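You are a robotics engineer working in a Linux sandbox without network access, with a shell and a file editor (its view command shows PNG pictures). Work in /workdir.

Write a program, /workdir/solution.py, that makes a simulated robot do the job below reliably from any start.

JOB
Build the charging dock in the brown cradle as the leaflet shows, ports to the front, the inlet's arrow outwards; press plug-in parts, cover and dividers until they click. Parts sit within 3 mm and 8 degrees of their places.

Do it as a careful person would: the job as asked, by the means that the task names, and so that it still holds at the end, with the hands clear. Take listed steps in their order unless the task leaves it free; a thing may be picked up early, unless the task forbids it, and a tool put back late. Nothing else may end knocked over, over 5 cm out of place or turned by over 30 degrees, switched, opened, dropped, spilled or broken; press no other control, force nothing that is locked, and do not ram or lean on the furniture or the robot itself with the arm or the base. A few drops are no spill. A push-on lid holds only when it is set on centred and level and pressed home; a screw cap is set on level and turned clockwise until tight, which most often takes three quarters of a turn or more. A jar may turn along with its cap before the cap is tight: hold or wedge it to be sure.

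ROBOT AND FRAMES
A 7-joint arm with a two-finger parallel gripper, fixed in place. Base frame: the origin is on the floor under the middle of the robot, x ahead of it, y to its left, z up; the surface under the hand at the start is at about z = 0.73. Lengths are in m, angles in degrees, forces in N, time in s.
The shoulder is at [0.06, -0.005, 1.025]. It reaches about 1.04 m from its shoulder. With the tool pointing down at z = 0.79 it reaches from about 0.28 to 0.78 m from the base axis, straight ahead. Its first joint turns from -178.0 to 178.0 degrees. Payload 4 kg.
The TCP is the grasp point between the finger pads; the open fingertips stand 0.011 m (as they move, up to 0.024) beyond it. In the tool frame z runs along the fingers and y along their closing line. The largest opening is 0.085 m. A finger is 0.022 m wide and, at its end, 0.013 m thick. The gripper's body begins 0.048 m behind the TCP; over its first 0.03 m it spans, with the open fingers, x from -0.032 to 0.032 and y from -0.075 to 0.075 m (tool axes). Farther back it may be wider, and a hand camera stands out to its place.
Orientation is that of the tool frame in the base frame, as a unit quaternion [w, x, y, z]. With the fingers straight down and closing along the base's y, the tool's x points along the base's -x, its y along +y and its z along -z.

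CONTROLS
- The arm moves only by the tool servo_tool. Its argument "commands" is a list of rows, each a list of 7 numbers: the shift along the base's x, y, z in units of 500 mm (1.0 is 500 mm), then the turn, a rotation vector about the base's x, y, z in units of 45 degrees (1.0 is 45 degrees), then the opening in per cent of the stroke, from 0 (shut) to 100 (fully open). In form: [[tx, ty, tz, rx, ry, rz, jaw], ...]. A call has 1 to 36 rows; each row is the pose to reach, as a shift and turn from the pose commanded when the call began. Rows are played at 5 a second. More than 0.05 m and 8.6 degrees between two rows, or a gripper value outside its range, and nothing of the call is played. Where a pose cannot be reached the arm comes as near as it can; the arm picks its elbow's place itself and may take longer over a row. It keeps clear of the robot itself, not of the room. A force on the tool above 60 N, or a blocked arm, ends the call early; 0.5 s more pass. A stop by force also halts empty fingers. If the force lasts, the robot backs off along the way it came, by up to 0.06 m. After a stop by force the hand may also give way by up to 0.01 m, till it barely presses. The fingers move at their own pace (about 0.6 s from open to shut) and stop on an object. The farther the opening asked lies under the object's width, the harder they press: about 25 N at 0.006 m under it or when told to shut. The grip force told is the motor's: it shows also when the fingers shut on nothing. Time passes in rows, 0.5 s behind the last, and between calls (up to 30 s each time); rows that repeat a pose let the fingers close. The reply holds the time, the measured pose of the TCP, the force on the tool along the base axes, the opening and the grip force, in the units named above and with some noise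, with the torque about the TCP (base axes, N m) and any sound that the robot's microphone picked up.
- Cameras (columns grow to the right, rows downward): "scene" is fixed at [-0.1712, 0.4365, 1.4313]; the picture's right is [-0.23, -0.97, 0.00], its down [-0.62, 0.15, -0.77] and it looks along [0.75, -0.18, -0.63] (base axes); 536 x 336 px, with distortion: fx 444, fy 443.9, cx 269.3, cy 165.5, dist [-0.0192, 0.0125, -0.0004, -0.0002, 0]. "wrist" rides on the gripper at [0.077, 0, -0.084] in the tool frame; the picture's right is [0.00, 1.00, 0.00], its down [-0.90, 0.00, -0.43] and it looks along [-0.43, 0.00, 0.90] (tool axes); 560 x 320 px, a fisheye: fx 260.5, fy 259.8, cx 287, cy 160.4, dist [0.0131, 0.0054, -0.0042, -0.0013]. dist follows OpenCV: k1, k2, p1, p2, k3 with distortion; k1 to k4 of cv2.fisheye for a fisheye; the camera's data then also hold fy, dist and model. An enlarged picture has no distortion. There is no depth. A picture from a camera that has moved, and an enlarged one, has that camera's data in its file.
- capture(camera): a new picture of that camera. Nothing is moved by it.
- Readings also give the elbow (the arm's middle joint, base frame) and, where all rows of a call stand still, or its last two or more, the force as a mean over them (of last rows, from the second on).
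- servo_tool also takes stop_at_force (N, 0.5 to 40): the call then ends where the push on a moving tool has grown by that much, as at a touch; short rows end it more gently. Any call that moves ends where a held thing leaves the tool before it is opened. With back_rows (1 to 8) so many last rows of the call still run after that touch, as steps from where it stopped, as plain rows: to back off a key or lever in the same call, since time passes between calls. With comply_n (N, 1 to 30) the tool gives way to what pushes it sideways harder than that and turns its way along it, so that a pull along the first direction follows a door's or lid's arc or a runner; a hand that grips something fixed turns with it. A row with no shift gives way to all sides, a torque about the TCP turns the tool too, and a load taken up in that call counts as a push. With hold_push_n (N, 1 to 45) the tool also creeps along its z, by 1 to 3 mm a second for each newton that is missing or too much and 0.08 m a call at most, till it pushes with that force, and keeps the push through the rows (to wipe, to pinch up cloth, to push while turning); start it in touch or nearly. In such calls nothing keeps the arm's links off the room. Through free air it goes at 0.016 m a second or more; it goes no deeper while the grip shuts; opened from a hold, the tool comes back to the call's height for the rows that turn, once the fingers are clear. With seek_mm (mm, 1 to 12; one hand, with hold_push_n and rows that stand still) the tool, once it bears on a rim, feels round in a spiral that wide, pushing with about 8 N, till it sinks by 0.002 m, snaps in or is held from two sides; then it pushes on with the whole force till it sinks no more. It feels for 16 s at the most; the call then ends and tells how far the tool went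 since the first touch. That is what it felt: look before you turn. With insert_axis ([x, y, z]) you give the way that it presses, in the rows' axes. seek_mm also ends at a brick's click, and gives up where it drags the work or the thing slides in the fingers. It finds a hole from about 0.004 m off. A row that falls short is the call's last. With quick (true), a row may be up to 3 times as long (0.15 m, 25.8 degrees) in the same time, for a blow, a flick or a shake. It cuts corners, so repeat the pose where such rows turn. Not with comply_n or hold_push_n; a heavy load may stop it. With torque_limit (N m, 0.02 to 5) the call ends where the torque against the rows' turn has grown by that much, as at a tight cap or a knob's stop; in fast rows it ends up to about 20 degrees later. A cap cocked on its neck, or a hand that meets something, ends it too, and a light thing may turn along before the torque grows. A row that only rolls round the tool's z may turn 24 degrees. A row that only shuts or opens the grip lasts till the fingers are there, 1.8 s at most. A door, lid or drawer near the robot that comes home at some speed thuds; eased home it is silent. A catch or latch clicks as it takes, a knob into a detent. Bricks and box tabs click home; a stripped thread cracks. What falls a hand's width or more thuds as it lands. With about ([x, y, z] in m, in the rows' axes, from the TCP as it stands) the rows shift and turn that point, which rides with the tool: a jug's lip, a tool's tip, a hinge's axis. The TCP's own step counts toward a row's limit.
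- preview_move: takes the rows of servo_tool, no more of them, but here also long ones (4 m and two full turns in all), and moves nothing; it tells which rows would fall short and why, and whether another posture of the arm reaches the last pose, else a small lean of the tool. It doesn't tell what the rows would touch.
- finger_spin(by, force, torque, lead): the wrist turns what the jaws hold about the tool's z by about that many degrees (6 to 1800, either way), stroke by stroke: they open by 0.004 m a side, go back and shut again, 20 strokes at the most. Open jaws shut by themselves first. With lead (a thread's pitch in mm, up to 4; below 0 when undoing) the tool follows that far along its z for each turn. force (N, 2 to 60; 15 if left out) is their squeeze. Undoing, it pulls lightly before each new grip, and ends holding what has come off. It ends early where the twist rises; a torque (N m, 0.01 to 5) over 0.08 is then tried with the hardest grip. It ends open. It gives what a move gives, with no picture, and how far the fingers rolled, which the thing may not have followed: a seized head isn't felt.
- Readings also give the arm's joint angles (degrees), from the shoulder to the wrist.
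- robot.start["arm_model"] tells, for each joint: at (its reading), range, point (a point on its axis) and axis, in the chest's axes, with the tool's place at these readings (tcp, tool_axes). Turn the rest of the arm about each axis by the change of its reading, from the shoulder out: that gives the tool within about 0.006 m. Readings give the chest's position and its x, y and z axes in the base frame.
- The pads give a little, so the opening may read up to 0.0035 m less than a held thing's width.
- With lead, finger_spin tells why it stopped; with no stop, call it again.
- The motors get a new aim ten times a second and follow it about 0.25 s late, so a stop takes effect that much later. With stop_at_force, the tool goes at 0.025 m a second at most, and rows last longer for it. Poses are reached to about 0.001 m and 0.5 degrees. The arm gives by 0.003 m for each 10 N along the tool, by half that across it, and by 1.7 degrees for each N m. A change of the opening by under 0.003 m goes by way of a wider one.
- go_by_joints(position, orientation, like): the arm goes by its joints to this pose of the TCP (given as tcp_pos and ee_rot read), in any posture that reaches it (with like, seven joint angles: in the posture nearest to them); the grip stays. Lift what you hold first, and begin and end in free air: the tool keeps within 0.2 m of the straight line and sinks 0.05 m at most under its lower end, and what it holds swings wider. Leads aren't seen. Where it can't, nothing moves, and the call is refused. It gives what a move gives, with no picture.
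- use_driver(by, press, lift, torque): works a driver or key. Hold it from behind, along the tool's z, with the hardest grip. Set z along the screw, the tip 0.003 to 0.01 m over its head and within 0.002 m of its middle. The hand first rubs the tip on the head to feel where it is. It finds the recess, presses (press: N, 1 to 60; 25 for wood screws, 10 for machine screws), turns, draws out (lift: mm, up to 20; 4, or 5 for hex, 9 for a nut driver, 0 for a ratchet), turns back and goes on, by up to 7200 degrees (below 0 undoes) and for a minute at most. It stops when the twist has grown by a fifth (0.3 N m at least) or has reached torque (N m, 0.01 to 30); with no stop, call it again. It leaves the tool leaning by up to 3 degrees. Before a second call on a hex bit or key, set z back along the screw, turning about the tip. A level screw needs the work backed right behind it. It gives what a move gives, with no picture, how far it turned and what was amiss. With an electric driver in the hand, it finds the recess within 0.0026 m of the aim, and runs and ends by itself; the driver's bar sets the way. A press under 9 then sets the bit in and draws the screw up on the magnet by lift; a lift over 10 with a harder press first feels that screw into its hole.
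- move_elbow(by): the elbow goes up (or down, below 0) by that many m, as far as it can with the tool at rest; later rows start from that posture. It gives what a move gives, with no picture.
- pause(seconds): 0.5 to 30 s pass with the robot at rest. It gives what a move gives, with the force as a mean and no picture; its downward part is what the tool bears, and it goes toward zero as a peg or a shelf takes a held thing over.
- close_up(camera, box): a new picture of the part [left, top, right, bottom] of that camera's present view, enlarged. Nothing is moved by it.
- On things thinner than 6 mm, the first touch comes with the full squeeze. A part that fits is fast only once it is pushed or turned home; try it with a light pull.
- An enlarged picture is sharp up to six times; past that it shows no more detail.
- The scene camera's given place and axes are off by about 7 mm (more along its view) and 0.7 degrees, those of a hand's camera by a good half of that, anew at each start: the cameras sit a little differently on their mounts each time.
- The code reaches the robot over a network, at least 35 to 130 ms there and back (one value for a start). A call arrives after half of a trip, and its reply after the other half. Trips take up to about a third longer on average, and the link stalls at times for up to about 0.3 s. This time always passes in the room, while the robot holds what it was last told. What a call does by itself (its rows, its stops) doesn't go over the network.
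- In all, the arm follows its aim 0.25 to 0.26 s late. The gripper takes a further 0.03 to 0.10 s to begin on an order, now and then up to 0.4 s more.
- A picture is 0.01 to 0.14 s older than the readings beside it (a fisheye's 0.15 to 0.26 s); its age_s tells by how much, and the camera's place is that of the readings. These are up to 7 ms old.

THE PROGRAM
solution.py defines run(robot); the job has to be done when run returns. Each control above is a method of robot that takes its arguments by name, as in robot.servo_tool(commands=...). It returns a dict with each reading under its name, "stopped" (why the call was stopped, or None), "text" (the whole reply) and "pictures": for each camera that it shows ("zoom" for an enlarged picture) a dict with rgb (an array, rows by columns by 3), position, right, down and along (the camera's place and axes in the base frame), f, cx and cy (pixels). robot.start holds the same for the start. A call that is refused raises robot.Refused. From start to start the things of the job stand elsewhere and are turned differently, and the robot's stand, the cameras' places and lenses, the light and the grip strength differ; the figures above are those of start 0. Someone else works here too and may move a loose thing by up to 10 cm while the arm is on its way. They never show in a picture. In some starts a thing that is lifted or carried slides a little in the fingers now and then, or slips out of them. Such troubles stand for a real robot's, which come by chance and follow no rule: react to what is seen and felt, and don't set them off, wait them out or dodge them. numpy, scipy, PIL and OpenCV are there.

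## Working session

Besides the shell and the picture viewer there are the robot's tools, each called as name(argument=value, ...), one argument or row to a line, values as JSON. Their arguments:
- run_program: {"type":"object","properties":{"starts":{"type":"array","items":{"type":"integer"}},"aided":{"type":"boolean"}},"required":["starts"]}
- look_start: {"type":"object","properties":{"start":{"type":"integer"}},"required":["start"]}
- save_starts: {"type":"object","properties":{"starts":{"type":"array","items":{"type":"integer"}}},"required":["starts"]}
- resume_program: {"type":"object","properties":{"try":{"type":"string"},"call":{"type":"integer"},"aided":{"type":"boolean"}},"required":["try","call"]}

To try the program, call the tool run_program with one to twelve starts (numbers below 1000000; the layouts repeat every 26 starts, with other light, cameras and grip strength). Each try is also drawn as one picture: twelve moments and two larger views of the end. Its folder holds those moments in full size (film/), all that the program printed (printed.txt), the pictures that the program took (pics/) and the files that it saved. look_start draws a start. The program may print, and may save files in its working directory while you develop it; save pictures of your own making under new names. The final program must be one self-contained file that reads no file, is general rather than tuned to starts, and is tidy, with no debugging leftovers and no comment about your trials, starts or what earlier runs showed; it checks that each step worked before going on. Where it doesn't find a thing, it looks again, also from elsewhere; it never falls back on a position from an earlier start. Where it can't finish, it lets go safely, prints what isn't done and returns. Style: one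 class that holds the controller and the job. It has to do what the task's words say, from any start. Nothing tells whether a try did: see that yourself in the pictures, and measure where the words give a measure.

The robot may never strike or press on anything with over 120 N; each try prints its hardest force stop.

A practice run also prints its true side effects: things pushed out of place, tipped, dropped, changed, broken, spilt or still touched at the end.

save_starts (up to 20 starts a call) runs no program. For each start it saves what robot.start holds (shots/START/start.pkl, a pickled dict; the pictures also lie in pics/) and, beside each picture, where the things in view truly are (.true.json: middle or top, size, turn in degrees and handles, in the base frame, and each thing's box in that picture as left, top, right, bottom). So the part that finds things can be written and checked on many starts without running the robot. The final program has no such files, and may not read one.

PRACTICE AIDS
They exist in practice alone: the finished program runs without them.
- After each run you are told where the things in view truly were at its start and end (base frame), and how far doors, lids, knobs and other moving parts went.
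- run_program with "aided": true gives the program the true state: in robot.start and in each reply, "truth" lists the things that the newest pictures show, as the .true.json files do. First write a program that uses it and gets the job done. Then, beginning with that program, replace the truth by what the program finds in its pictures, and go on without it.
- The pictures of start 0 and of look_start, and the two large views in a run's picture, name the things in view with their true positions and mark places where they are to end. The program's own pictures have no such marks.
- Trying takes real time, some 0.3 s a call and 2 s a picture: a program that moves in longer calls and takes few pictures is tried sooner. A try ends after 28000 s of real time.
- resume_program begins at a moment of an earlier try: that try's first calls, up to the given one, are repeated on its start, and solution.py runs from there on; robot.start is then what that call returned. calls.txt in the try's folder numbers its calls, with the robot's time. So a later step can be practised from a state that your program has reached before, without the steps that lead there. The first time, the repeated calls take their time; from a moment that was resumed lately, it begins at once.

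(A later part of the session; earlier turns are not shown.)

```bash
cd /workdir && cat src/35_find.py
```

```text
# ---------------------------------------------------------------- finding things in pictures

# Ranges of hue (degrees), of saturation plus a quarter of the brightness (per cent), and of brightness (to 255).
ANY = (-999, 999)
COLOURS = dict(
    green=((105, 162), (27, 70), ANY), brown=((12, 31), (40, 78), ANY), beige=((30, 62), (24, 56), (85, 999)),
    white=(ANY, (-9, 45), (150, 999)), grey=(ANY, (-9, 31), (80, 200)), slate=(ANY, (-9, 28), (-99, 125)),
    blue=((198, 235), (42, 999), ANY), orange=((16, 37), (76, 999), ANY), red=((-12, 14), (52, 999), ANY),
    yellow=((37, 64), (62, 999), ANY), gold=((31, 52), (42, 85), ANY), teal=((156, 192), (36, 999), ANY))


def colour_map(view, colour):
    """How far each pixel is of a colour, from 0 to 1."""
    if colour == 'dark':
        return np.maximum(colour_map(view, 'slate'), np.clip((42 - view.blurred[0].max(2)) / 10, 0, 1))
    if colour == 'recess':
        light, size = view.blurred[0].mean(2), 2 * int(6 * view.f / view.distance) + 3
        dip = cv2.morphologyEx(light, cv2.MORPH_BLACKHAT, np.ones((size, size)))
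        return np.clip((dip / (light + dip + 10) - 0.1) / 0.15, 0, 1)
    if colour in ('fins', 'mark'):
        light = view.blurred[0].min(2)
        size = 2 * int((1.3 if colour == 'fins' else 7) * view.f / view.distance) + 3
        thin = cv2.morphologyEx(light, cv2.MORPH_TOPHAT, np.ones((size, size))) / (light + 20)
        if colour == 'mark':
            return np.clip((thin - 0.25) / 0.15, 0, 1) * np.clip((light - 70) / 30, 0, 1)
        stripes = np.clip((thin - 0.12) / 0.12, 0, 1) * np.clip((light - 60) / 30, 0, 1)
        return np.minimum(cv2.blur(stripes, (2 * size - 1,) * 2) * 3, 1)
    hue, saturation, brightness = cv2.split(cv2.cvtColor(view.blurred[0], cv2.COLOR_RGB2HSV))
    share = 1.0
    for value, (low, high), soft in zip(((hue + 30) % 360 - 30, 100 * saturation + brightness / 10, brightness),
                                        COLOURS[colour], (5, 8, 25)):
        share = share * np.clip(np.minimum(value - low, high - value) / soft + 0.5, 0, 1)
    return share


def edge_map(view):
    """Edges as vectors of twice their angle, so that both senses of an edge look alike."""
    image = view.blurred[0]
    dx, dy = (cv2.Sobel(image, cv2.CV_32F, *order, scale=1 / 4) for order in ((1, 0), (0, 1)))
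    vectors = np.dstack([(dx * dx - dy * dy).sum(2), 2 * (dx * dy).sum(2)])
    strength = np.sqrt(np.linalg.norm(vectors, axis=2)) / (np.linalg.norm(image, axis=2) + 60)
    share = np.clip((strength - 0.02) / 0.05, 0, 1) * np.minimum(strength / cv2.dilate(strength + 1e-6, np.ones((3, 3))), 1) ** 2
    return (unit(vectors) * share[..., None]).astype(np.float32)


def layer(view, name, blur=0.0):
    """A colour's map or the edges' map, blurred by about so many mm."""
    level = int(round(2 * np.log2(max(blur * view.f / view.distance, 1))))
    if (name, level) not in view.layers:
        if level == 0:
            made = edge_map(view) if name == 'edges' else colour_map(view, name).astype(np.float32)
        else:
            sigma = 2 ** (level / 2)
            made = cv2.GaussianBlur(layer(view, name), (0, 0), sigma) * (np.hypot(1, sigma) if name == 'edges' else 1)
        view.layers[name, level] = made.astype(np.float32)
    return view.layers[name, level]


def contrast(shape, poses, view, blur):
    """For many poses: how far the skin's colour ends at each point of the body's silhouette, and which points count."""
    R, at = poses[:, :3, :3].transpose(0, 2, 1), poses[:, None, :3, 3]
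    points, faces = shape.points[shape.body[::2]], shape.faces[shape.body[::2]]
    rays = (view.camera[:3, 3] - at) @ R.transpose(0, 2, 1) - points
    (inner, seen), (outer, clear) = (
        open_to(view, (points + faces.sum(1) * (shape.radius[0] / 1.2 + side * max(blur, 1))) @ R + at) for side in SIDES)
    skin = layer(view, shape.skin, blur)
    seen &= clear & (((rays * faces[:, 0]).sum(2) > 0) != ((rays * faces[:, 1]).sum(2) > 0))
    return (sample(skin, inner) - sample(skin, outer)) * seen, seen


def likeness(shape, poses, views, blur):
    """How well the views' colours and edges agree with a shape at each of many poses."""
    R, at = poses[:, :3, :3].transpose(0, 2, 1), poses[:, None, :3, 3]
    some = slice(None, None, len(shape.points) // 70 + 1)
    spots, points, along = shape.spots @ R + at, shape.points[some] @ R + at, shape.along[some] @ R
    totals = np.zeros((6, len(poses)))
    for view in views:
        eye = (view.camera[:3, 3] - at) @ R.transpose(0, 2, 1)
        pixels, seen = open_to(view, spots)
        weight = seen * np.abs(shape.weights) * np.clip(4 * (unit(eye - shape.spots) * shape.normals).sum(2), 0, 1)
        for colour in set(shape.colours):
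            these = shape.colours == colour
            value = sample(layer(view, colour, blur), pixels[:, these])
            totals[0] += (np.where(shape.weights[these] > 0, value, 1 - value) * weight[:, these]).sum(1)
        totals[1] += weight.sum(1)
        pixels, seen = open_to(view, points)
        rays = eye - shape.points[some]
        seen &= ((rays * shape.faces[some, 0]).sum(2) > 0) | ((rays * shape.faces[some, 1]).sum(2) > 0)
        dx, dy = np.moveaxis(unit(project(view, points + along)[0] - pixels), 2, 0)
        edges = sample(layer(view, 'edges', blur), pixels)
        totals[2] += (np.minimum(edges[..., 0] * (dy * dy - dx * dx) - edges[..., 1] * 2 * dx * dy, 1) * seen).sum(1)
        totals[3] += seen.sum(1)
        if shape.skin:
            totals[4:] += np.sum(contrast(shape, poses, view, blur), 2)
    return totals[0] / (totals[1] + 2) + totals[2] / (totals[3] + 10) + totals[4] / (totals[5] + 5)


def climb(shape, poses, views, steps, keep, level=True):
    """Lets each pose climb by random steps to where it is most like the views; the best ones are returned first."""
    chance, poses = np.random.default_rng(0), np.array(poses)
    arm = np.linalg.norm(shape.size) / 2
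    for step in steps:
        for size in (step, step / 2):
            twist = chance.normal(size=(len(poses), 14, 6)) * size * (1, 1, not level, not level, not level, 1)
            twist[:, 0] = 0
            tried = np.repeat(poses, 14, 0)
            middles = tried[:, :3, :3] @ shape.middle + tried[:, :3, 3] + twist.reshape(-1, 6)[:, :3]
            tried[:, :3, :3] = Rotation.from_rotvec(twist.reshape(-1, 6)[:, 3:] / arm).as_matrix() @ tried[:, :3, :3]
            tried[:, :3, 3] = middles - tried[:, :3, :3] @ shape.middle
            scores = likeness(shape, tried, views, 0.6 * step).reshape(-1, 14)
            poses = tried.reshape(-1, 14, 4, 4)[np.arange(len(poses)), scores.argmax(1)]
        order = np.argsort(-scores.max(1))[:max(keep, len(poses) // 2)]
        poses = poses[order]
    return poses[:keep]


def peaks(views, colour, grid, size, screens=NO_BOXES, least=0.1):
    """The points of a level grid round which the views show a colour over about this size, the best first."""
    total, count = np.zeros((2,) + grid.shape[:2])
    for view in views:
        pixels, seen = open_to(view, grid)
        seen[seen] = ~hidden(grid[seen], view.camera[:3, 3], screens)
        total += sample(layer(view, colour, 1.5), pixels) * seen
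        count += seen
    share, width = total / (count + 0.3), size / np.linalg.norm(grid[0, 1] - grid[0, 0])
    share = ndimage.gaussian_filter(share, width / 3.5) - 0.7 * ndimage.gaussian_filter(share, width)
    found = (share >= ndimage.maximum_filter(share, int(width) | 1)) & (share > least)
    return grid[found][np.argsort(-share[found])]


def level_grid(T, xs, ys, z, pitch):
    return apply(T, np.stack(np.meshgrid(np.arange(*xs, pitch), np.arange(*ys, pitch), [z]), -1)[:, :, 0])


def cropped(views, point, size):
    """The parts of those views that show a field of this size round a point."""
    parts = []
    for view in views:
        (middle,), (depth,) = project(view, point[None])
        half = size / 2 * view.f / max(depth, 50)
        low, high = (np.clip(middle + s * half, 0, view.size).astype(int) for s in SIDES)
        if depth > 50 and (high - low).min() > half:
            window = np.s_[low[1]:high[1], low[0]:high[0]]
            parts.append(Record(camera=view.camera, f=view.f, middle=view.middle - low, size=high - low, layers={},
                                distance=depth, covered=np.ascontiguousarray(view.covered[window]),
                                blurred=[np.ascontiguousarray(image[window]) for image in view.blurred]))
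    return parts


def agreement(shape, T, views, screens=NO_BOXES):
    """The share of a shape's visible spots that have their colour in the views."""
    spots, normals = apply(T, shape.spots), shape.normals @ T[:3, :3].T
    screens, hits, total = np.vstack([grown(placed(shape.boxes, T), -0.45), screens]), 0, 1
    for view in views:
        eye = view.camera[:3, 3]
        pixels, seen = open_to(view, spots)
        seen &= ~hidden(spots + normals, eye, screens)
        weight = seen * np.abs(shape.weights) * np.clip(4 * (unit(eye - spots) * normals).sum(1) - 0.4, 0, 1)
        for colour in set(shape.colours[weight > 0]):
            these = shape.colours == colour
            value = sample(layer(view, colour), pixels[these])
            hits += np.where(shape.weights[these] > 0, value, 1 - value) @ weight[these]
        total += weight.sum()
    return hits / total


def verdict(shape, T, views, screens=NO_BOXES):
    """From 0 to 1: how well the views bear out a shape's edges and colours."""
    shares = [support(shape, T, views, screens), agreement(shape, T, views, screens)]
    if shape.skin:
        totals, points = np.array([0.0, 3.0]), apply(T, shape.points[shape.body[::2]])
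        for view in views:
            totals += np.concatenate(contrast(shape, T[None], view, 0)) @ ~hidden(points, view.camera[:3, 3], screens)
        shares.append(np.clip(1.15 * totals[0] / totals[1], 0, 1))
    return np.prod(shares) ** (1 / len(shares))


QUARTER_TURNS = Rotation.create_group('O').as_matrix().round()
FACES_DOWN = [np.eye(3), turn(0, 90), turn(0, -90), turn(1, 90), turn(1, -90), turn(0, 180)]


def resting(shape, R):
    """The pose of a shape with these axes that stands on z = 0 with its middle over the origin."""
    return pose((*-(R @ shape.middle)[:2], -(shape.hull @ R[2]).min()), R)


def levelled(shape, T):
    """The nearest pose in which one of a shape's faces is level."""
    k = np.abs(T[2, :3]).argmax()
    R = Rotation.align_vectors([(0, 0, 1)], [T[:3, k] * np.sign(T[2, k])])[0].as_matrix() @ T[:3, :3]
    return pose(apply(T, shape.middle) - R @ shape.middle, R)


def plumb(points, boxes):
    """For each box and each point, whether the point lies over or under the box."""
    axes = boxes[:, 6:].reshape(-1, 3, 3)
    local = ((points - boxes[:, None, :3]) * (1, 1, 0)) @ axes
    return (np.abs(local) < boxes[:, None, 3:6]).all(2)


def floors_at(point, boxes, reach):
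    """The heights of the highest of some level boxes under a point and round it."""
    spots = point + reach * np.array([(0, 0, 0), (1, 0, 0), (-1, 0, 0), (0, 1, 0), (0, -1, 0)])
    tops = boxes[:, 2] + boxes[:, 5]
    return np.unique(np.where(plumb(spots, boxes), tops[:, None], tops.min()).max(0).round(1))


def footing(shape, T, ground, loose):
    """From 0 to 1: how likely it is that a thing rests like this."""
    boxes = placed(shape.boxes, T)
    afloat, sunk = gap(boxes, np.vstack([ground, loose]), 10), -gap(boxes, ground[:1], 1)
    leaning = np.abs(T[2, :3]).max() < 0.96
    return (1 - 0.03 * np.clip(max(afloat, sunk) - 1, 0, 8)) * (1 - 0.04 * leaning) * (1 - 0.04 * (T[2, 2] < 0.98))


def best_fit(shape, poses, views, screens, spread=(3, 3, 3, 8, 8, 8), reaches=(2, 1.2, 0.7), odds=lambda T: 1):
    """The verdict and pose of the best of some poses, after fitting each."""
    poses = [fit(shape, T, views, screens, reaches, (T, np.eye(3), spread)) for T in poses]
    return max(((verdict(shape, T, views, screens) * odds(T), T) for T in poses), key=lambda found: found[0])


LEVEL = (5, 5, 0.3, 0.1, 0.1, 5)


def match_large(shape, seed, floor, views, screens):
    """The verdict and best pose of a large thing that stands on its foot near a seed."""
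    starts = [flat(*seed[:2], floor, yaw) @ flat(x * shape.size[0], 0)
              for yaw in range(0, 360, 15) for x in (-0.25, 0, 0.25)]
    poses = [T @ flat(0, 0, 0, yaw) for T in climb(shape, starts, views, (14, 8, 4, 2), 2) for yaw in (0, 180)]
    return best_fit(shape, poses, views, screens, LEVEL, (4, 2, 1.2, 0.7))


def match_small(shape, starts, views, screens, odds):
    """The verdict and best pose of a small thing that may stand, lie or lean near some starting poses."""
    level = climb(shape, starts, views, (4, 2.5, 1.5), 12)
    upright = climb(shape, starts[starts[:, 2, 2] > 0.9], views, (4, 2.5, 1.5, 0.8), 2)
    free = climb(shape, [*level, *upright], views, (4, 3, 2, 1.2, 0.7), 3, level=False)
    score, T = max(best_fit(shape, [*level[:2], *free], views, screens, odds=odds),
                   best_fit(shape, upright, views, screens, LEVEL, odds=odds), key=lambda found: found[0])
    if score > 0.45:
        body = pose(shape.boxes[0, :3])
        others = [T @ body @ pose(R=R) @ inverse(body) for R in QUARTER_TURNS]
        others = [(verdict(shape, U, views, screens) * odds(U), U) for U in others]
        others = [U for _, U in sorted(others, key=lambda found: -found[0])[:8]]
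        score, T = max((score, T), best_fit(shape, others, views, screens, odds=odds), key=lambda found: found[0])
    return score, T


def search(kind, count, views, area, ground, loose, screens):
    """Up to count things of a kind within a level grid, as (verdict, pose), the best first.

    ground holds the boxes that they may stand on, loose those of the other things.
    """
    shape, (colour, height, size) = SHAPES[kind], SIGNS_OF[kind]
    seeds = peaks(views, colour, area + (0, 0, height), size, screens)
    seeds = seeds[~plumb(seeds, loose).any(0)]
    if kind in LARGE:
        found = [match_large(shape, seed, floor, cropped(views, seed, 2 * shape.size[0]), screens)
                 for seed in seeds[:3] for floor in floors_at(seed, ground, 0)]
    else:
        trials = []
        for seed in seeds[:16]:
            near = cropped(views, seed, 45 + shape.size.max())
            starts = np.array([flat(*seed[:2], floor, yaw) @ resting(shape, R) for floor in floors_at(seed, ground, 10)
                               for R in FACES_DOWN for yaw in range(0, 360, 30)])
            first = starts[np.argsort(-likeness(shape, starts, near, 3))[:8]]
            trials.append((likeness(shape, climb(shape, first, near, (4, 2), 1), near, 1)[0], starts, near))
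        trials.sort(key=lambda trial: -trial[0])
        found = [match_small(shape, starts, near, screens, lambda T: footing(shape, T, ground, loose))
                 for _, starts, near in trials[:count + 2]]
    kept = []
    for score, T in sorted(found, key=lambda f: -f[0]):
        if len(kept) < count and gap(placed(shape.boxes, T), loose) > -3:
            kept.append((score, T))
            loose = np.vstack([loose, placed(shape.boxes, T)])
    return kept
```

```bash
cd /workdir && cat src/60_job.py
```

```text
# ---------------------------------------------------------------- the controller and the job

REGRIP = 5.0


class Trouble(Exception):
    """A step did not go as planned; it may be tried anew."""


class DockBuilder:
    """Finds the parts, plans a grip for each and builds the dock in the leaflet's order. Units: mm, degrees, N."""

    def __init__(self, robot):
        self.robot = robot
        model = robot.start['arm_model']
        shoulder = np.add(robot.start['chest position'], (*model['point'][0][:2], model['point'][1][2]))
        self.arm = Record(shoulder=1000 * shoulder, limits=np.array(model['range']))
        self.lens = robot.start['pictures']['wrist']
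        self.mount = CAMERA_ON_TOOL
        self.opening = STROKE
        self.bench = None
        self.things = [Record(kind=kind, shape=SHAPES[kind], pose=None, seat=None, failed=[])
                       for kind in [*BY_CRADLE, *(step.kind for step in STEPS)]]
        self.held = None
        self.unseen = NO_BOXES
        self.snaps = 0
        self.note(robot.start)
        self.aim = self.home = self.tool

    # ------------------------------------------------------------ moving

    def note(self, reply):
        """Takes in the readings of a reply."""
        w, x, y, z = reply['ee_rot']
        self.tool = pose(1000 * np.array(reply['tcp_pos']), Rotation.from_quat([x, y, z, w]).as_matrix())
        self.joints = np.array(reply['joint angles'], float)
        self.width = 1000 * reply['width']
        self.snaps += 'snap' in reply.get('text', '').partition('heard:')[2].partition('\n')[0]
        self.reply = reply
        return reply

    def play(self, shift, spin, shares, **options):
        """Plays rows that are shares of a shift and a turn, and keeps track of the commanded pose."""
        row = np.concatenate([np.divide(shift, 500), np.divide(spin, 45)])
        commands = [[*(share * row).tolist(), 100 * self.opening / STROKE] for share in shares]
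        reply = self.note(self.robot.servo_tool(commands=commands, **options))
        gone = self.tool[:3, 3] - self.aim[:3, 3]
        share = gone @ shift / (np.dot(shift, shift) + 1e-9) if reply['stopped'] else 1
        self.aim = pose(self.aim[:3, 3] + share * np.array(shift), rotation(share * np.array(spin)) @ self.aim[:3, :3])
        astray = np.linalg.norm(self.aim[:3, 3] - self.tool[:3, 3]) > 2.5 + 0.4 * np.linalg.norm(reply['ft_force'])
        if astray or 'now the measured' in reply['text']:
            self.aim = self.tool
        return not reply['stopped']

    def move(self, goal, speed=60, **options):
        """Goes straight to a pose, easing in at the end; returns whether nothing stopped it."""
        shift, spin = goal[:3, 3] - self.aim[:3, 3], rotation_vector(goal[:3, :3] @ self.aim[:3, :3].T)
        count = int(np.clip(np.ceil(max(np.linalg.norm(shift) / (0.2 * speed), np.linalg.norm(spin) / 5)), 1, 34))
        return self.play(shift, spin, [(i + 0.8) / count for i in range(count)] + [1], **options)

    def feel(self, goal, force, speed):
        """Goes straight towards a pose till the tool meets this force; returns whether it got there."""
        return self.move(goal, speed, stop_at_force=force)

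    def rise(self, height, speed=60, **options):
        return self.move(shifted(self.aim, (0, 0, height)), speed, **options)

    def settle(self):
        self.note(self.robot.pause(seconds=0.5))

    def set_opening(self, opening):
        self.opening = float(np.clip(opening, 0, STROKE))
        self.play(np.zeros(3), np.zeros(3), [0])

    def obstacles(self, *but):
        """The boxes of the furniture and of all things that are not in the hand, leaving out some."""
        return np.vstack([placed(np.vstack([TABLE, FURNITURE]), self.bench), self.unseen, self.boxes_of_things(*but)])

    def boxes_of_things(self, *but):
        return np.vstack([NO_BOXES] + [placed(t.shape.boxes, t.pose) for t in self.things
                                       if t.pose is not None and not any(t is o for o in (self.held, *but))])

    def load(self):
        """The boxes of the hand with what it holds, in the tool's frame."""
        boxes = hand_boxes(self.width)
        return boxes if self.held is None else np.vstack([boxes, placed(self.held.shape.boxes, self.held.in_hand)])

    def route(self, goal, joints):
        """The legs, as (pose, joint angles), of a clear way by the joints to a pose; None if there is none."""
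        load, around = self.load(), self.obstacles()
        start, end = (self.tool, self.joints), (goal, joints)

        def clear(first, second):
            errors = [T[:3, 3] - tool_at(self.arm, q)[:3, 3] for T, q in (first, second)]
            sweep = np.abs(second[1] - first[1]).max()
            for s in np.linspace(0, 1, int(sweep / 3) + 4)[1:]:
                T = shifted(tool_at(self.arm, first[1] + s * (second[1] - first[1])), errors[0] + s * (errors[1] - errors[0]))
                away = min(np.linalg.norm(T[:3, 3] - e[:3, 3]) + 2 * angle_between(T, e) for e in (self.tool, goal))
                if gap(placed(load, T), around, 45) < min(12 + sweep / 4, 40, away / 4):
                    return False
            return True

        def raised(q, by, joint):
            q = q + by * (np.eye(7)[joint] * np.sign(q[joint]) - np.eye(7)[1])
            q = np.clip(q, self.arm.limits[:, 0] + 4, self.arm.limits[:, 1] - 4)
            return tool_at(self.arm, q), q

        ways = [[]]
        for by, joint in itertools.product((6, 12, 20, 30), (3, 5)):
            ways += [[raised(self.joints + s * (joints - self.joints), by, joint)] for s in (0.5, 0.1, 0.9)]
            ways += [[raised(self.joints, by, joint), raised(joints, by, joint)]]
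        for way in ways:
            stops = [start, *way, end]
            if all(clear(a, b) for a, b in zip(stops, stops[1:])):
                return stops[1:]
        return None

    def travel(self, goal, then=()):
        """Goes to a pose through free air, in a posture that also suits the poses that follow it."""
        q, strain = postures(self.arm, [goal, *then], 0)
        jumps = np.abs(np.diff(q, axis=0)).max(2).sum(0) if len(then) else 0
        cost = strain.max(0) + np.abs(q[0] - self.joints).max(1) / 150 + jumps / 60
        cost = np.where(np.isfinite(cost), cost, 100 + strain[0])
        for choice in np.argsort(cost)[:3]:
            legs = self.route(goal, q[0, choice]) if np.isfinite(cost[choice]) else None
            try:
                for T, joints in legs or ():
                    x, y, z, w = Rotation.from_matrix(T[:3, :3]).as_quat().tolist()
                    reply = self.note(self.robot.go_by_joints(
                        position=(T[:3, 3] / 1000).tolist(), orientation=[w, x, y, z], like=joints.tolist()))
                    self.aim = self.tool if reply['stopped'] else pose(T[:3, 3], self.tool[:3, :3])
                    if reply['stopped']:
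                        self.rise(15)
                        raise Trouble('the arm was stopped on its way: ' + reply['stopped'])
            except self.robot.Refused as refusal:
                print('The arm refused a way:', refusal)
                continue
            if legs:
                return
        raise Trouble('there is no clear way for the arm')

    # ------------------------------------------------------------ looking

    def snap(self, point, size):
        """An enlarged picture from the hand, of a field of about this size round a point."""
        local = apply(inverse(self.tool @ self.mount), point)
        distance, lens = np.linalg.norm(local), self.lens
        middle = (lens['cx'], lens['cy']) + lens['f'] * np.arccos(local[2] / distance) * unit(local[:2])
        limit = np.array(lens['rgb'].shape[1::-1])
        half = np.clip(lens['f'] * np.arctan(size / 2 / distance), 40, limit.min() / 2)
        middle = np.clip(middle, half, limit - half)
        picture = self.robot.close_up(camera='wrist', box=[*map(float, middle - half), *map(float, middle + half)])
        picture = picture['pictures']['zoom']
        tool = pose(self.tool[:3, 3], camera_of(picture)[:3, :3] @ CAMERA_ON_TOOL[:3, :3].T)
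        hand = grown(finger_boxes(self.width), 1.0 if self.held else 3.0)
        view = make_view(picture['rgb'], tool @ self.mount, picture['f'], picture['cx'], picture['cy'], distance,
                         placed(hand, inverse(self.mount)))
        view.tool = tool
        return view

    def look(self, points, size, distance, slant=20, unlike=(), but=(), room=20, across=None):
        """Goes to where the hand's camera has a clear view of some points, unlike other views, and takes a picture.

        across is a direction that the view should have, either way round.
        """
        points = np.reshape(points, (-1, 3))
        middle, load, around = points.mean(0), self.load(), self.obstacles(*but)
        options = np.array(list(itertools.product(range(0, 360, 20), (3, 15, 27, 40, 52), (8, 20), (1, 1.3))))
        tools = np.array([outlook(middle, h, s, distance * far, up) for h, s, up, far in options])
        eyes = tools[:, :3, :3] @ CAMERA_ON_TOOL[:3, 3] + tools[:, :3, 3]
        q, strain = postures(self.arm, tools)
        cost = (strain + np.abs(q - self.joints).max(2) / 100).min(1)
        cost += np.abs(options[:, 1] - slant) / 15 + options[:, 2] / 20 + 4 * options[:, 3]
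        if across is not None:
            cost += 15 * np.maximum(0.6 - np.abs(unit(eyes - middle) @ across), 0)
        for view in unlike:
            apart = np.degrees(np.arccos(np.clip(unit(eyes - middle) @ unit(view.camera[:3, 3] - middle), -1, 1)))
            turned = np.array([angle_between(T, view.tool) for T in tools])
            cost += np.maximum(40 - apart, 0) / 4 + np.maximum(80 - turned, 0) / (30 if size > 200 else 100)
        usable = []
        for i in np.argsort(cost):
            if np.isinf(cost[i]) or len(usable) > 2 and cost[i] > sorted(usable)[2][0]:
                break
            if gap(placed(load, tools[i]), self.obstacles(), room + 1) > room:
                usable.append((cost[i] + 8 * hidden(points, eyes[i], around).mean(), i))
        for _, i in sorted(usable)[:3]:
            try:
                self.travel(tools[i])
                self.settle()
                return self.snap(middle, size)
            except Trouble as trouble:
                print('Looking from elsewhere:', trouble)
        raise Trouble('there is no place to look from')

    def find_bench(self):
        """The cradle's rough pose, from the fixed camera."""
        rows, columns = self.robot.start['pictures']['scene']['rgb'].shape[:2]
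        picture = self.robot.close_up(camera='scene', box=[0, 0, columns, rows])['pictures']['zoom']
        views = [make_view(picture['rgb'], camera_of(picture), picture['f'], picture['cx'], picture['cy'], 1000)]
        seeds = peaks(views, 'brown', level_grid(np.eye(4), (-900, 1000), (-1000, 1000), TABLE_HEIGHT + 12, 8), 70)
        starts = [flat(x, y, TABLE_HEIGHT, yaw) for x, y, _ in seeds[:5] for yaw in range(0, 360, 20)]
        best = climb(BENCH, starts, views, (30, 15, 8, 4), 1) if starts else None
        return best[0] if starts and likeness(BENCH, best, views, 3)[0] > 0.85 else None

    def survey(self):
        """Pictures of the whole work area, each part of it from two sides."""
        middles = apply(self.bench, STATIONS)
        first = [self.look(m + (0, 0, 10), 280, 260, slant=10, room=40) for m in middles]
        return first + [self.look(m + (0, 0, 10), 280, 260, slant=33, unlike=[v], room=40)
                        for m, v in zip(middles[::-1], first[::-1])]

    # ------------------------------------------------------------ knowing where things are

    def all_of(self, *kinds):
        return [thing for thing in self.things if thing.kind in kinds]

    def one(self, kind):
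        return self.all_of(kind)[0]

    def loose(self, *kinds):
        return [thing for thing in self.all_of(*kinds or COUNTS) if not thing.seat]

    def seek(self, kind, count, views, area, *but):
        """Up to count things of a kind in views of an area, apart from the known ones."""
        level = ('cradle', 'tray') + ('case', 'cover') * (kind not in LARGE)
        bases = [t for t in self.things if t.pose is not None and (t.kind in level or t.seat) and not any(t is o for o in but)]
        ground = np.vstack([placed(TABLE, self.bench)] + [placed(t.shape.boxes, t.pose) for t in bases])
        return search(kind, count, views, area, ground, self.boxes_of_things(*bases, *but), self.obstacles(*but)[1:])

    def find_workplace(self):
        """Finds the cradle, the tray and the leaflet, calibrates the hand's camera on them and takes stock."""
        self.bench = self.find_bench()
        if self.bench is None:
            raise Trouble('the cradle was not found')
        cradle, tray, leaflet = map(self.one, BY_CRADLE)
        for thing in (cradle, tray, leaflet):
            thing.pose = self.bench @ BY_CRADLE[thing.kind]
        self.unseen = placed(span(*WORK_AREA, (0, 65)), self.bench)
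        views = self.survey()
        views.append(self.look(apply(tray.pose, (0, 20, 14)), 240, 250, slant=52, room=25))
        for thing in (cradle, tray, leaflet):
            thing.pose = climb(thing.shape, [thing.pose] * 3, views, (20, 10, 5, 2.5), 1)[0]
        for reach in (8, 5, 8, 5):
            self.mount = calibrate([cradle, tray], views, self.mount, (reach, 0.75 * reach, 3.5, 3, 2, 1.2, 0.8))
            borne_out = min(support(thing.shape, thing.pose, views) for thing in (cradle, tray))
            trace('calibrated', differ(CAMERA_ON_TOOL, self.mount), '%.2f' % borne_out)
            if reach < 8 and borne_out > 0.65:
                break
        if borne_out < 0.55:
            raise Trouble("the hand's camera could not be calibrated")
        self.bench, self.unseen = cradle.pose, NO_BOXES
        leaflet.pose = best_fit(leaflet.shape, [leaflet.pose], views, NO_BOXES, LEVEL, (4, 2, 1.2))[1]
        for thing, stand in zip(self.all_of('wall', 'divider'), STANDS):
            thing.pose = tray.pose @ stand.pose
        self.take_stock(views)

    def take_stock(self, views):
        """Checks the loose things against pictures of the whole work area, and looks there for the missing ones."""
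        tray = self.one('tray')
        tray.pose = best_fit(tray.shape, [tray.pose, climb(tray.shape, [tray.pose] * 3, views, (20, 10, 5, 2.5), 1)[0]],
                             views, self.boxes_of_things(tray), LEVEL, (4, 2, 1.2, 0.7))[1]
        for thing in self.loose():
            if thing.pose is not None:
                score, T = best_fit(thing.shape, [thing.pose], views, self.boxes_of_things(thing), (1, 1, 0.5, 2, 3, 2))
                thing.pose = T if score > (0.35 if thing.kind in ('wall', 'divider') else 0.55) else None
        for kind in COUNTS:
            missing = [thing for thing in self.loose(kind) if thing.pose is None]
            found = self.seek(kind, len(missing), views, level_grid(self.bench, *WORK_AREA, 0, 3)) if missing else ()
            for thing, (score, T) in zip(missing, found):
                trace('found', kind, '%.2f' % score, apply(T, thing.shape.middle).round())
                thing.pose = T if score > 0.45 else None
            for view in views:
                view.layers.clear()

    def search_near(self, thing, point):
        """Looks for a thing within a hand's length of a point."""
        thing.pose, point = None, np.array([*point[:2], self.bench[2, 3]])
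        views = []
        for slant in (10, 30, 30):
            views.append(self.look(point + (0, 0, 10), 330, 280, slant, views, room=40))
        reach = 130 + thing.shape.size.max() / 2
        for score, T in self.seek(thing.kind, 1, views, level_grid(flat(*point), *[(-reach, reach)] * 2, 0, 3)):
            trace('found near', thing.kind, '%.2f' % score, apply(T, thing.shape.middle).round())
            thing.pose = T if score > 0.5 else None

    def locate(self, thing):
        """Makes sure of a loose thing's pose, searching farther and farther if it is gone; returns close pictures of it."""
        views = None
        if thing.pose is not None:
            views = self.inspect(thing)
            if not views:
                print(f'The {thing.kind} is not where it was; looking round.')
                self.search_near(thing, apply(thing.pose, thing.shape.middle))
                views = thing.pose is not None and self.inspect(thing)
        if not views:
            thing.pose = None
            self.take_stock(self.survey())
            views = thing.pose is not None and self.inspect(thing)
        if not views:
            raise Trouble(f'the {thing.kind} was not found')
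        return views

    def inspect(self, thing):
        """Looks closely at a loose thing till its pose is sure; returns the pictures, or None if it is not there."""
        shape, views = thing.shape, []
        size, distance = (1.25 * shape.size[0], 240) if thing.kind in LARGE else (60 + shape.size.max(), 180)
        sided = thing.kind in ('cover', 'blue', 'orange')
        for slant in (15, 38, 38, 27):
            points = apply(thing.pose, shape.middle + 0.45 * shape.size * SIGNS)
            across = thing.pose[:3, 1] if sided and views else None
            views.append(self.look(points, size, distance, slant, views, [thing], across=across))
            if len(views) < 2:
                continue
            area = level_grid(flat(*points.mean(0)[:2], self.bench[2, 3]), *[(-size / 3, size / 3)] * 2, 0, 2)
            found = self.seek(thing.kind, 1, views, area, thing)
            screens = self.obstacles(thing)[1:]
            score, T = max(found + [best_fit(shape, [thing.pose], views, screens, odds=lambda T: 0.97)], key=lambda f: f[0])
            if score < 0.3 + 0.2 * (len(views) > 2):
                trace('inspect', thing.kind, '%.2f' % score)
                break
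            if score > 0.5:
                thing.pose, lead = T, score - verdict(shape, T @ flat(0, 0, 0, 180), views, screens)
                trace('inspect', thing.kind, '%.2f lead %.2f' % (score, lead))
                if score > 0.75 - 0.03 * len(views) and (lead > 0.03 or not sided):
                    return views
        return None

    # ------------------------------------------------------------ planning

    def places_for(self, seats, kind, turned):
        """The seats of a kind that are free, as places; with turned, each of them either way round."""
        places = []
        for seat, yaw in itertools.product([s for s in seats if s.kind == kind], (0, 180) if turned else (0,)):
            host = self.one(seat.host)
            places.append(Record(host=host, seat=seat, local=seat.pose @ flat(0, 0, 0, yaw)))
            places[-1].pose = host.pose @ places[-1].local
        return places

    def free_stands(self, thing):
        """Slots of the tray in which a thing can be stood, the roomiest first."""
        places, others = self.places_for(STANDS, thing.kind, True), self.boxes_of_things(thing, self.one('tray'))
        room = [gap(placed(thing.shape.boxes, p.pose), others, 22) for p in places]
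        return [places[i] for i in np.argsort(np.negative(room), kind='stable') if room[i] > 8][:8]

    def free_spots(self, thing, as_it_is):
        """Places on the bare table where a thing can be laid, in its present attitude or in some steady ones."""
        shape, others = thing.shape, self.obstacles(thing)[1:]
        nearest = max(FACES_DOWN, key=lambda R: R[2] @ thing.pose[2, :3])
        attitudes = [nearest] if thing.kind in LARGE else [nearest, FACES_DOWN[thing.kind in BLADED]]
        if thing.kind in BLADED:
            attitudes = [R for R in attitudes if R[2, 2] < 0.5]
        grid = level_grid(self.bench, (-335, 320), (-205, 150), 0, 10).reshape(-1, 3)
        awkward = np.abs(np.linalg.norm((grid - self.arm.shoulder)[:, :2], axis=1) - 540) / 60
        places = []
        for R, yaw in itertools.product([thing.pose[:3, :3]] if as_it_is else np.unique(attitudes, axis=0), range(0, 360, 45)):
            T = flat(0, 0, 0, yaw) @ resting(shape, R)
            boxes = placed(box(shape.middle, shape.size), T) + np.pad(grid, ((0, 0), (0, 12)))
            room = gaps(boxes, others, 50)
            best = np.argmax(room / 6 - awkward)
            if room[best] > 10:
                places.append(Record(host=None, seat=None, pose=shifted(T, grid[best])))
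        return places

    def plan(self, thing, goals, grips):
        """The first move on the best way of bringing a thing to one of some places; without any, of putting it aside."""
        around = self.obstacles(thing)
        weakness = grips.weakness + sum(4 * (np.abs(grips.tools - T)[:, :3] / (0.3, 0.3, 0.3, 6) < 1).all((1, 2)) for T in thing.failed)

        def rate(place, among=True):
            place.costs, place.margins = grip_costs(self.arm, grips, place.pose, around, among)
            if place.seat:
                place.costs += 6 * (1 + (place.pose @ grips.tools)[:, 2, 2]) * place.seat.clicks
            return place

        def best_move(start, places):
            moves = [Record(cost=np.inf)]
            for place in places:
                costs = start.costs + weakness + place.costs + place.rest
                i = costs.argmin()
                moves.append(Record(cost=costs[i], place=place, grip=grips.tools[i], width=grips.widths[i], rough=grips.rough,
                                    margins=(start.margins[i], place.margins[i])))
            return min(moves, key=lambda move: move.cost)

        start = Record(pose=thing.pose, seat=None, costs=np.zeros(1), margins=np.zeros(1))
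        if thing is not self.held and np.isinf(rate(start).costs).all():
            return None
        for goal in goals:
            rate(goal).rest = 0
        places, move = list(goals), best_move(start, goals)
        stages = ((lambda: [] if grips.rough else self.free_stands(thing), 2 * REGRIP),
                  (lambda: self.free_spots(thing, grips.rough), 3.5 * REGRIP))
        for more, enough in stages:
            if move.cost > enough:
                onward = list(places)
                for place in more():
                    rate(place, True if goals else np.isfinite(start.costs))
                    lying = place.host is None and abs(place.pose[2, 2]) < 0.9
                    place.rest = REGRIP + (best_move(place, onward).cost if goals else REGRIP * lying)
                    places.append(place)
                move = best_move(start, places)
        return move if np.isfinite(move.cost) else None
```

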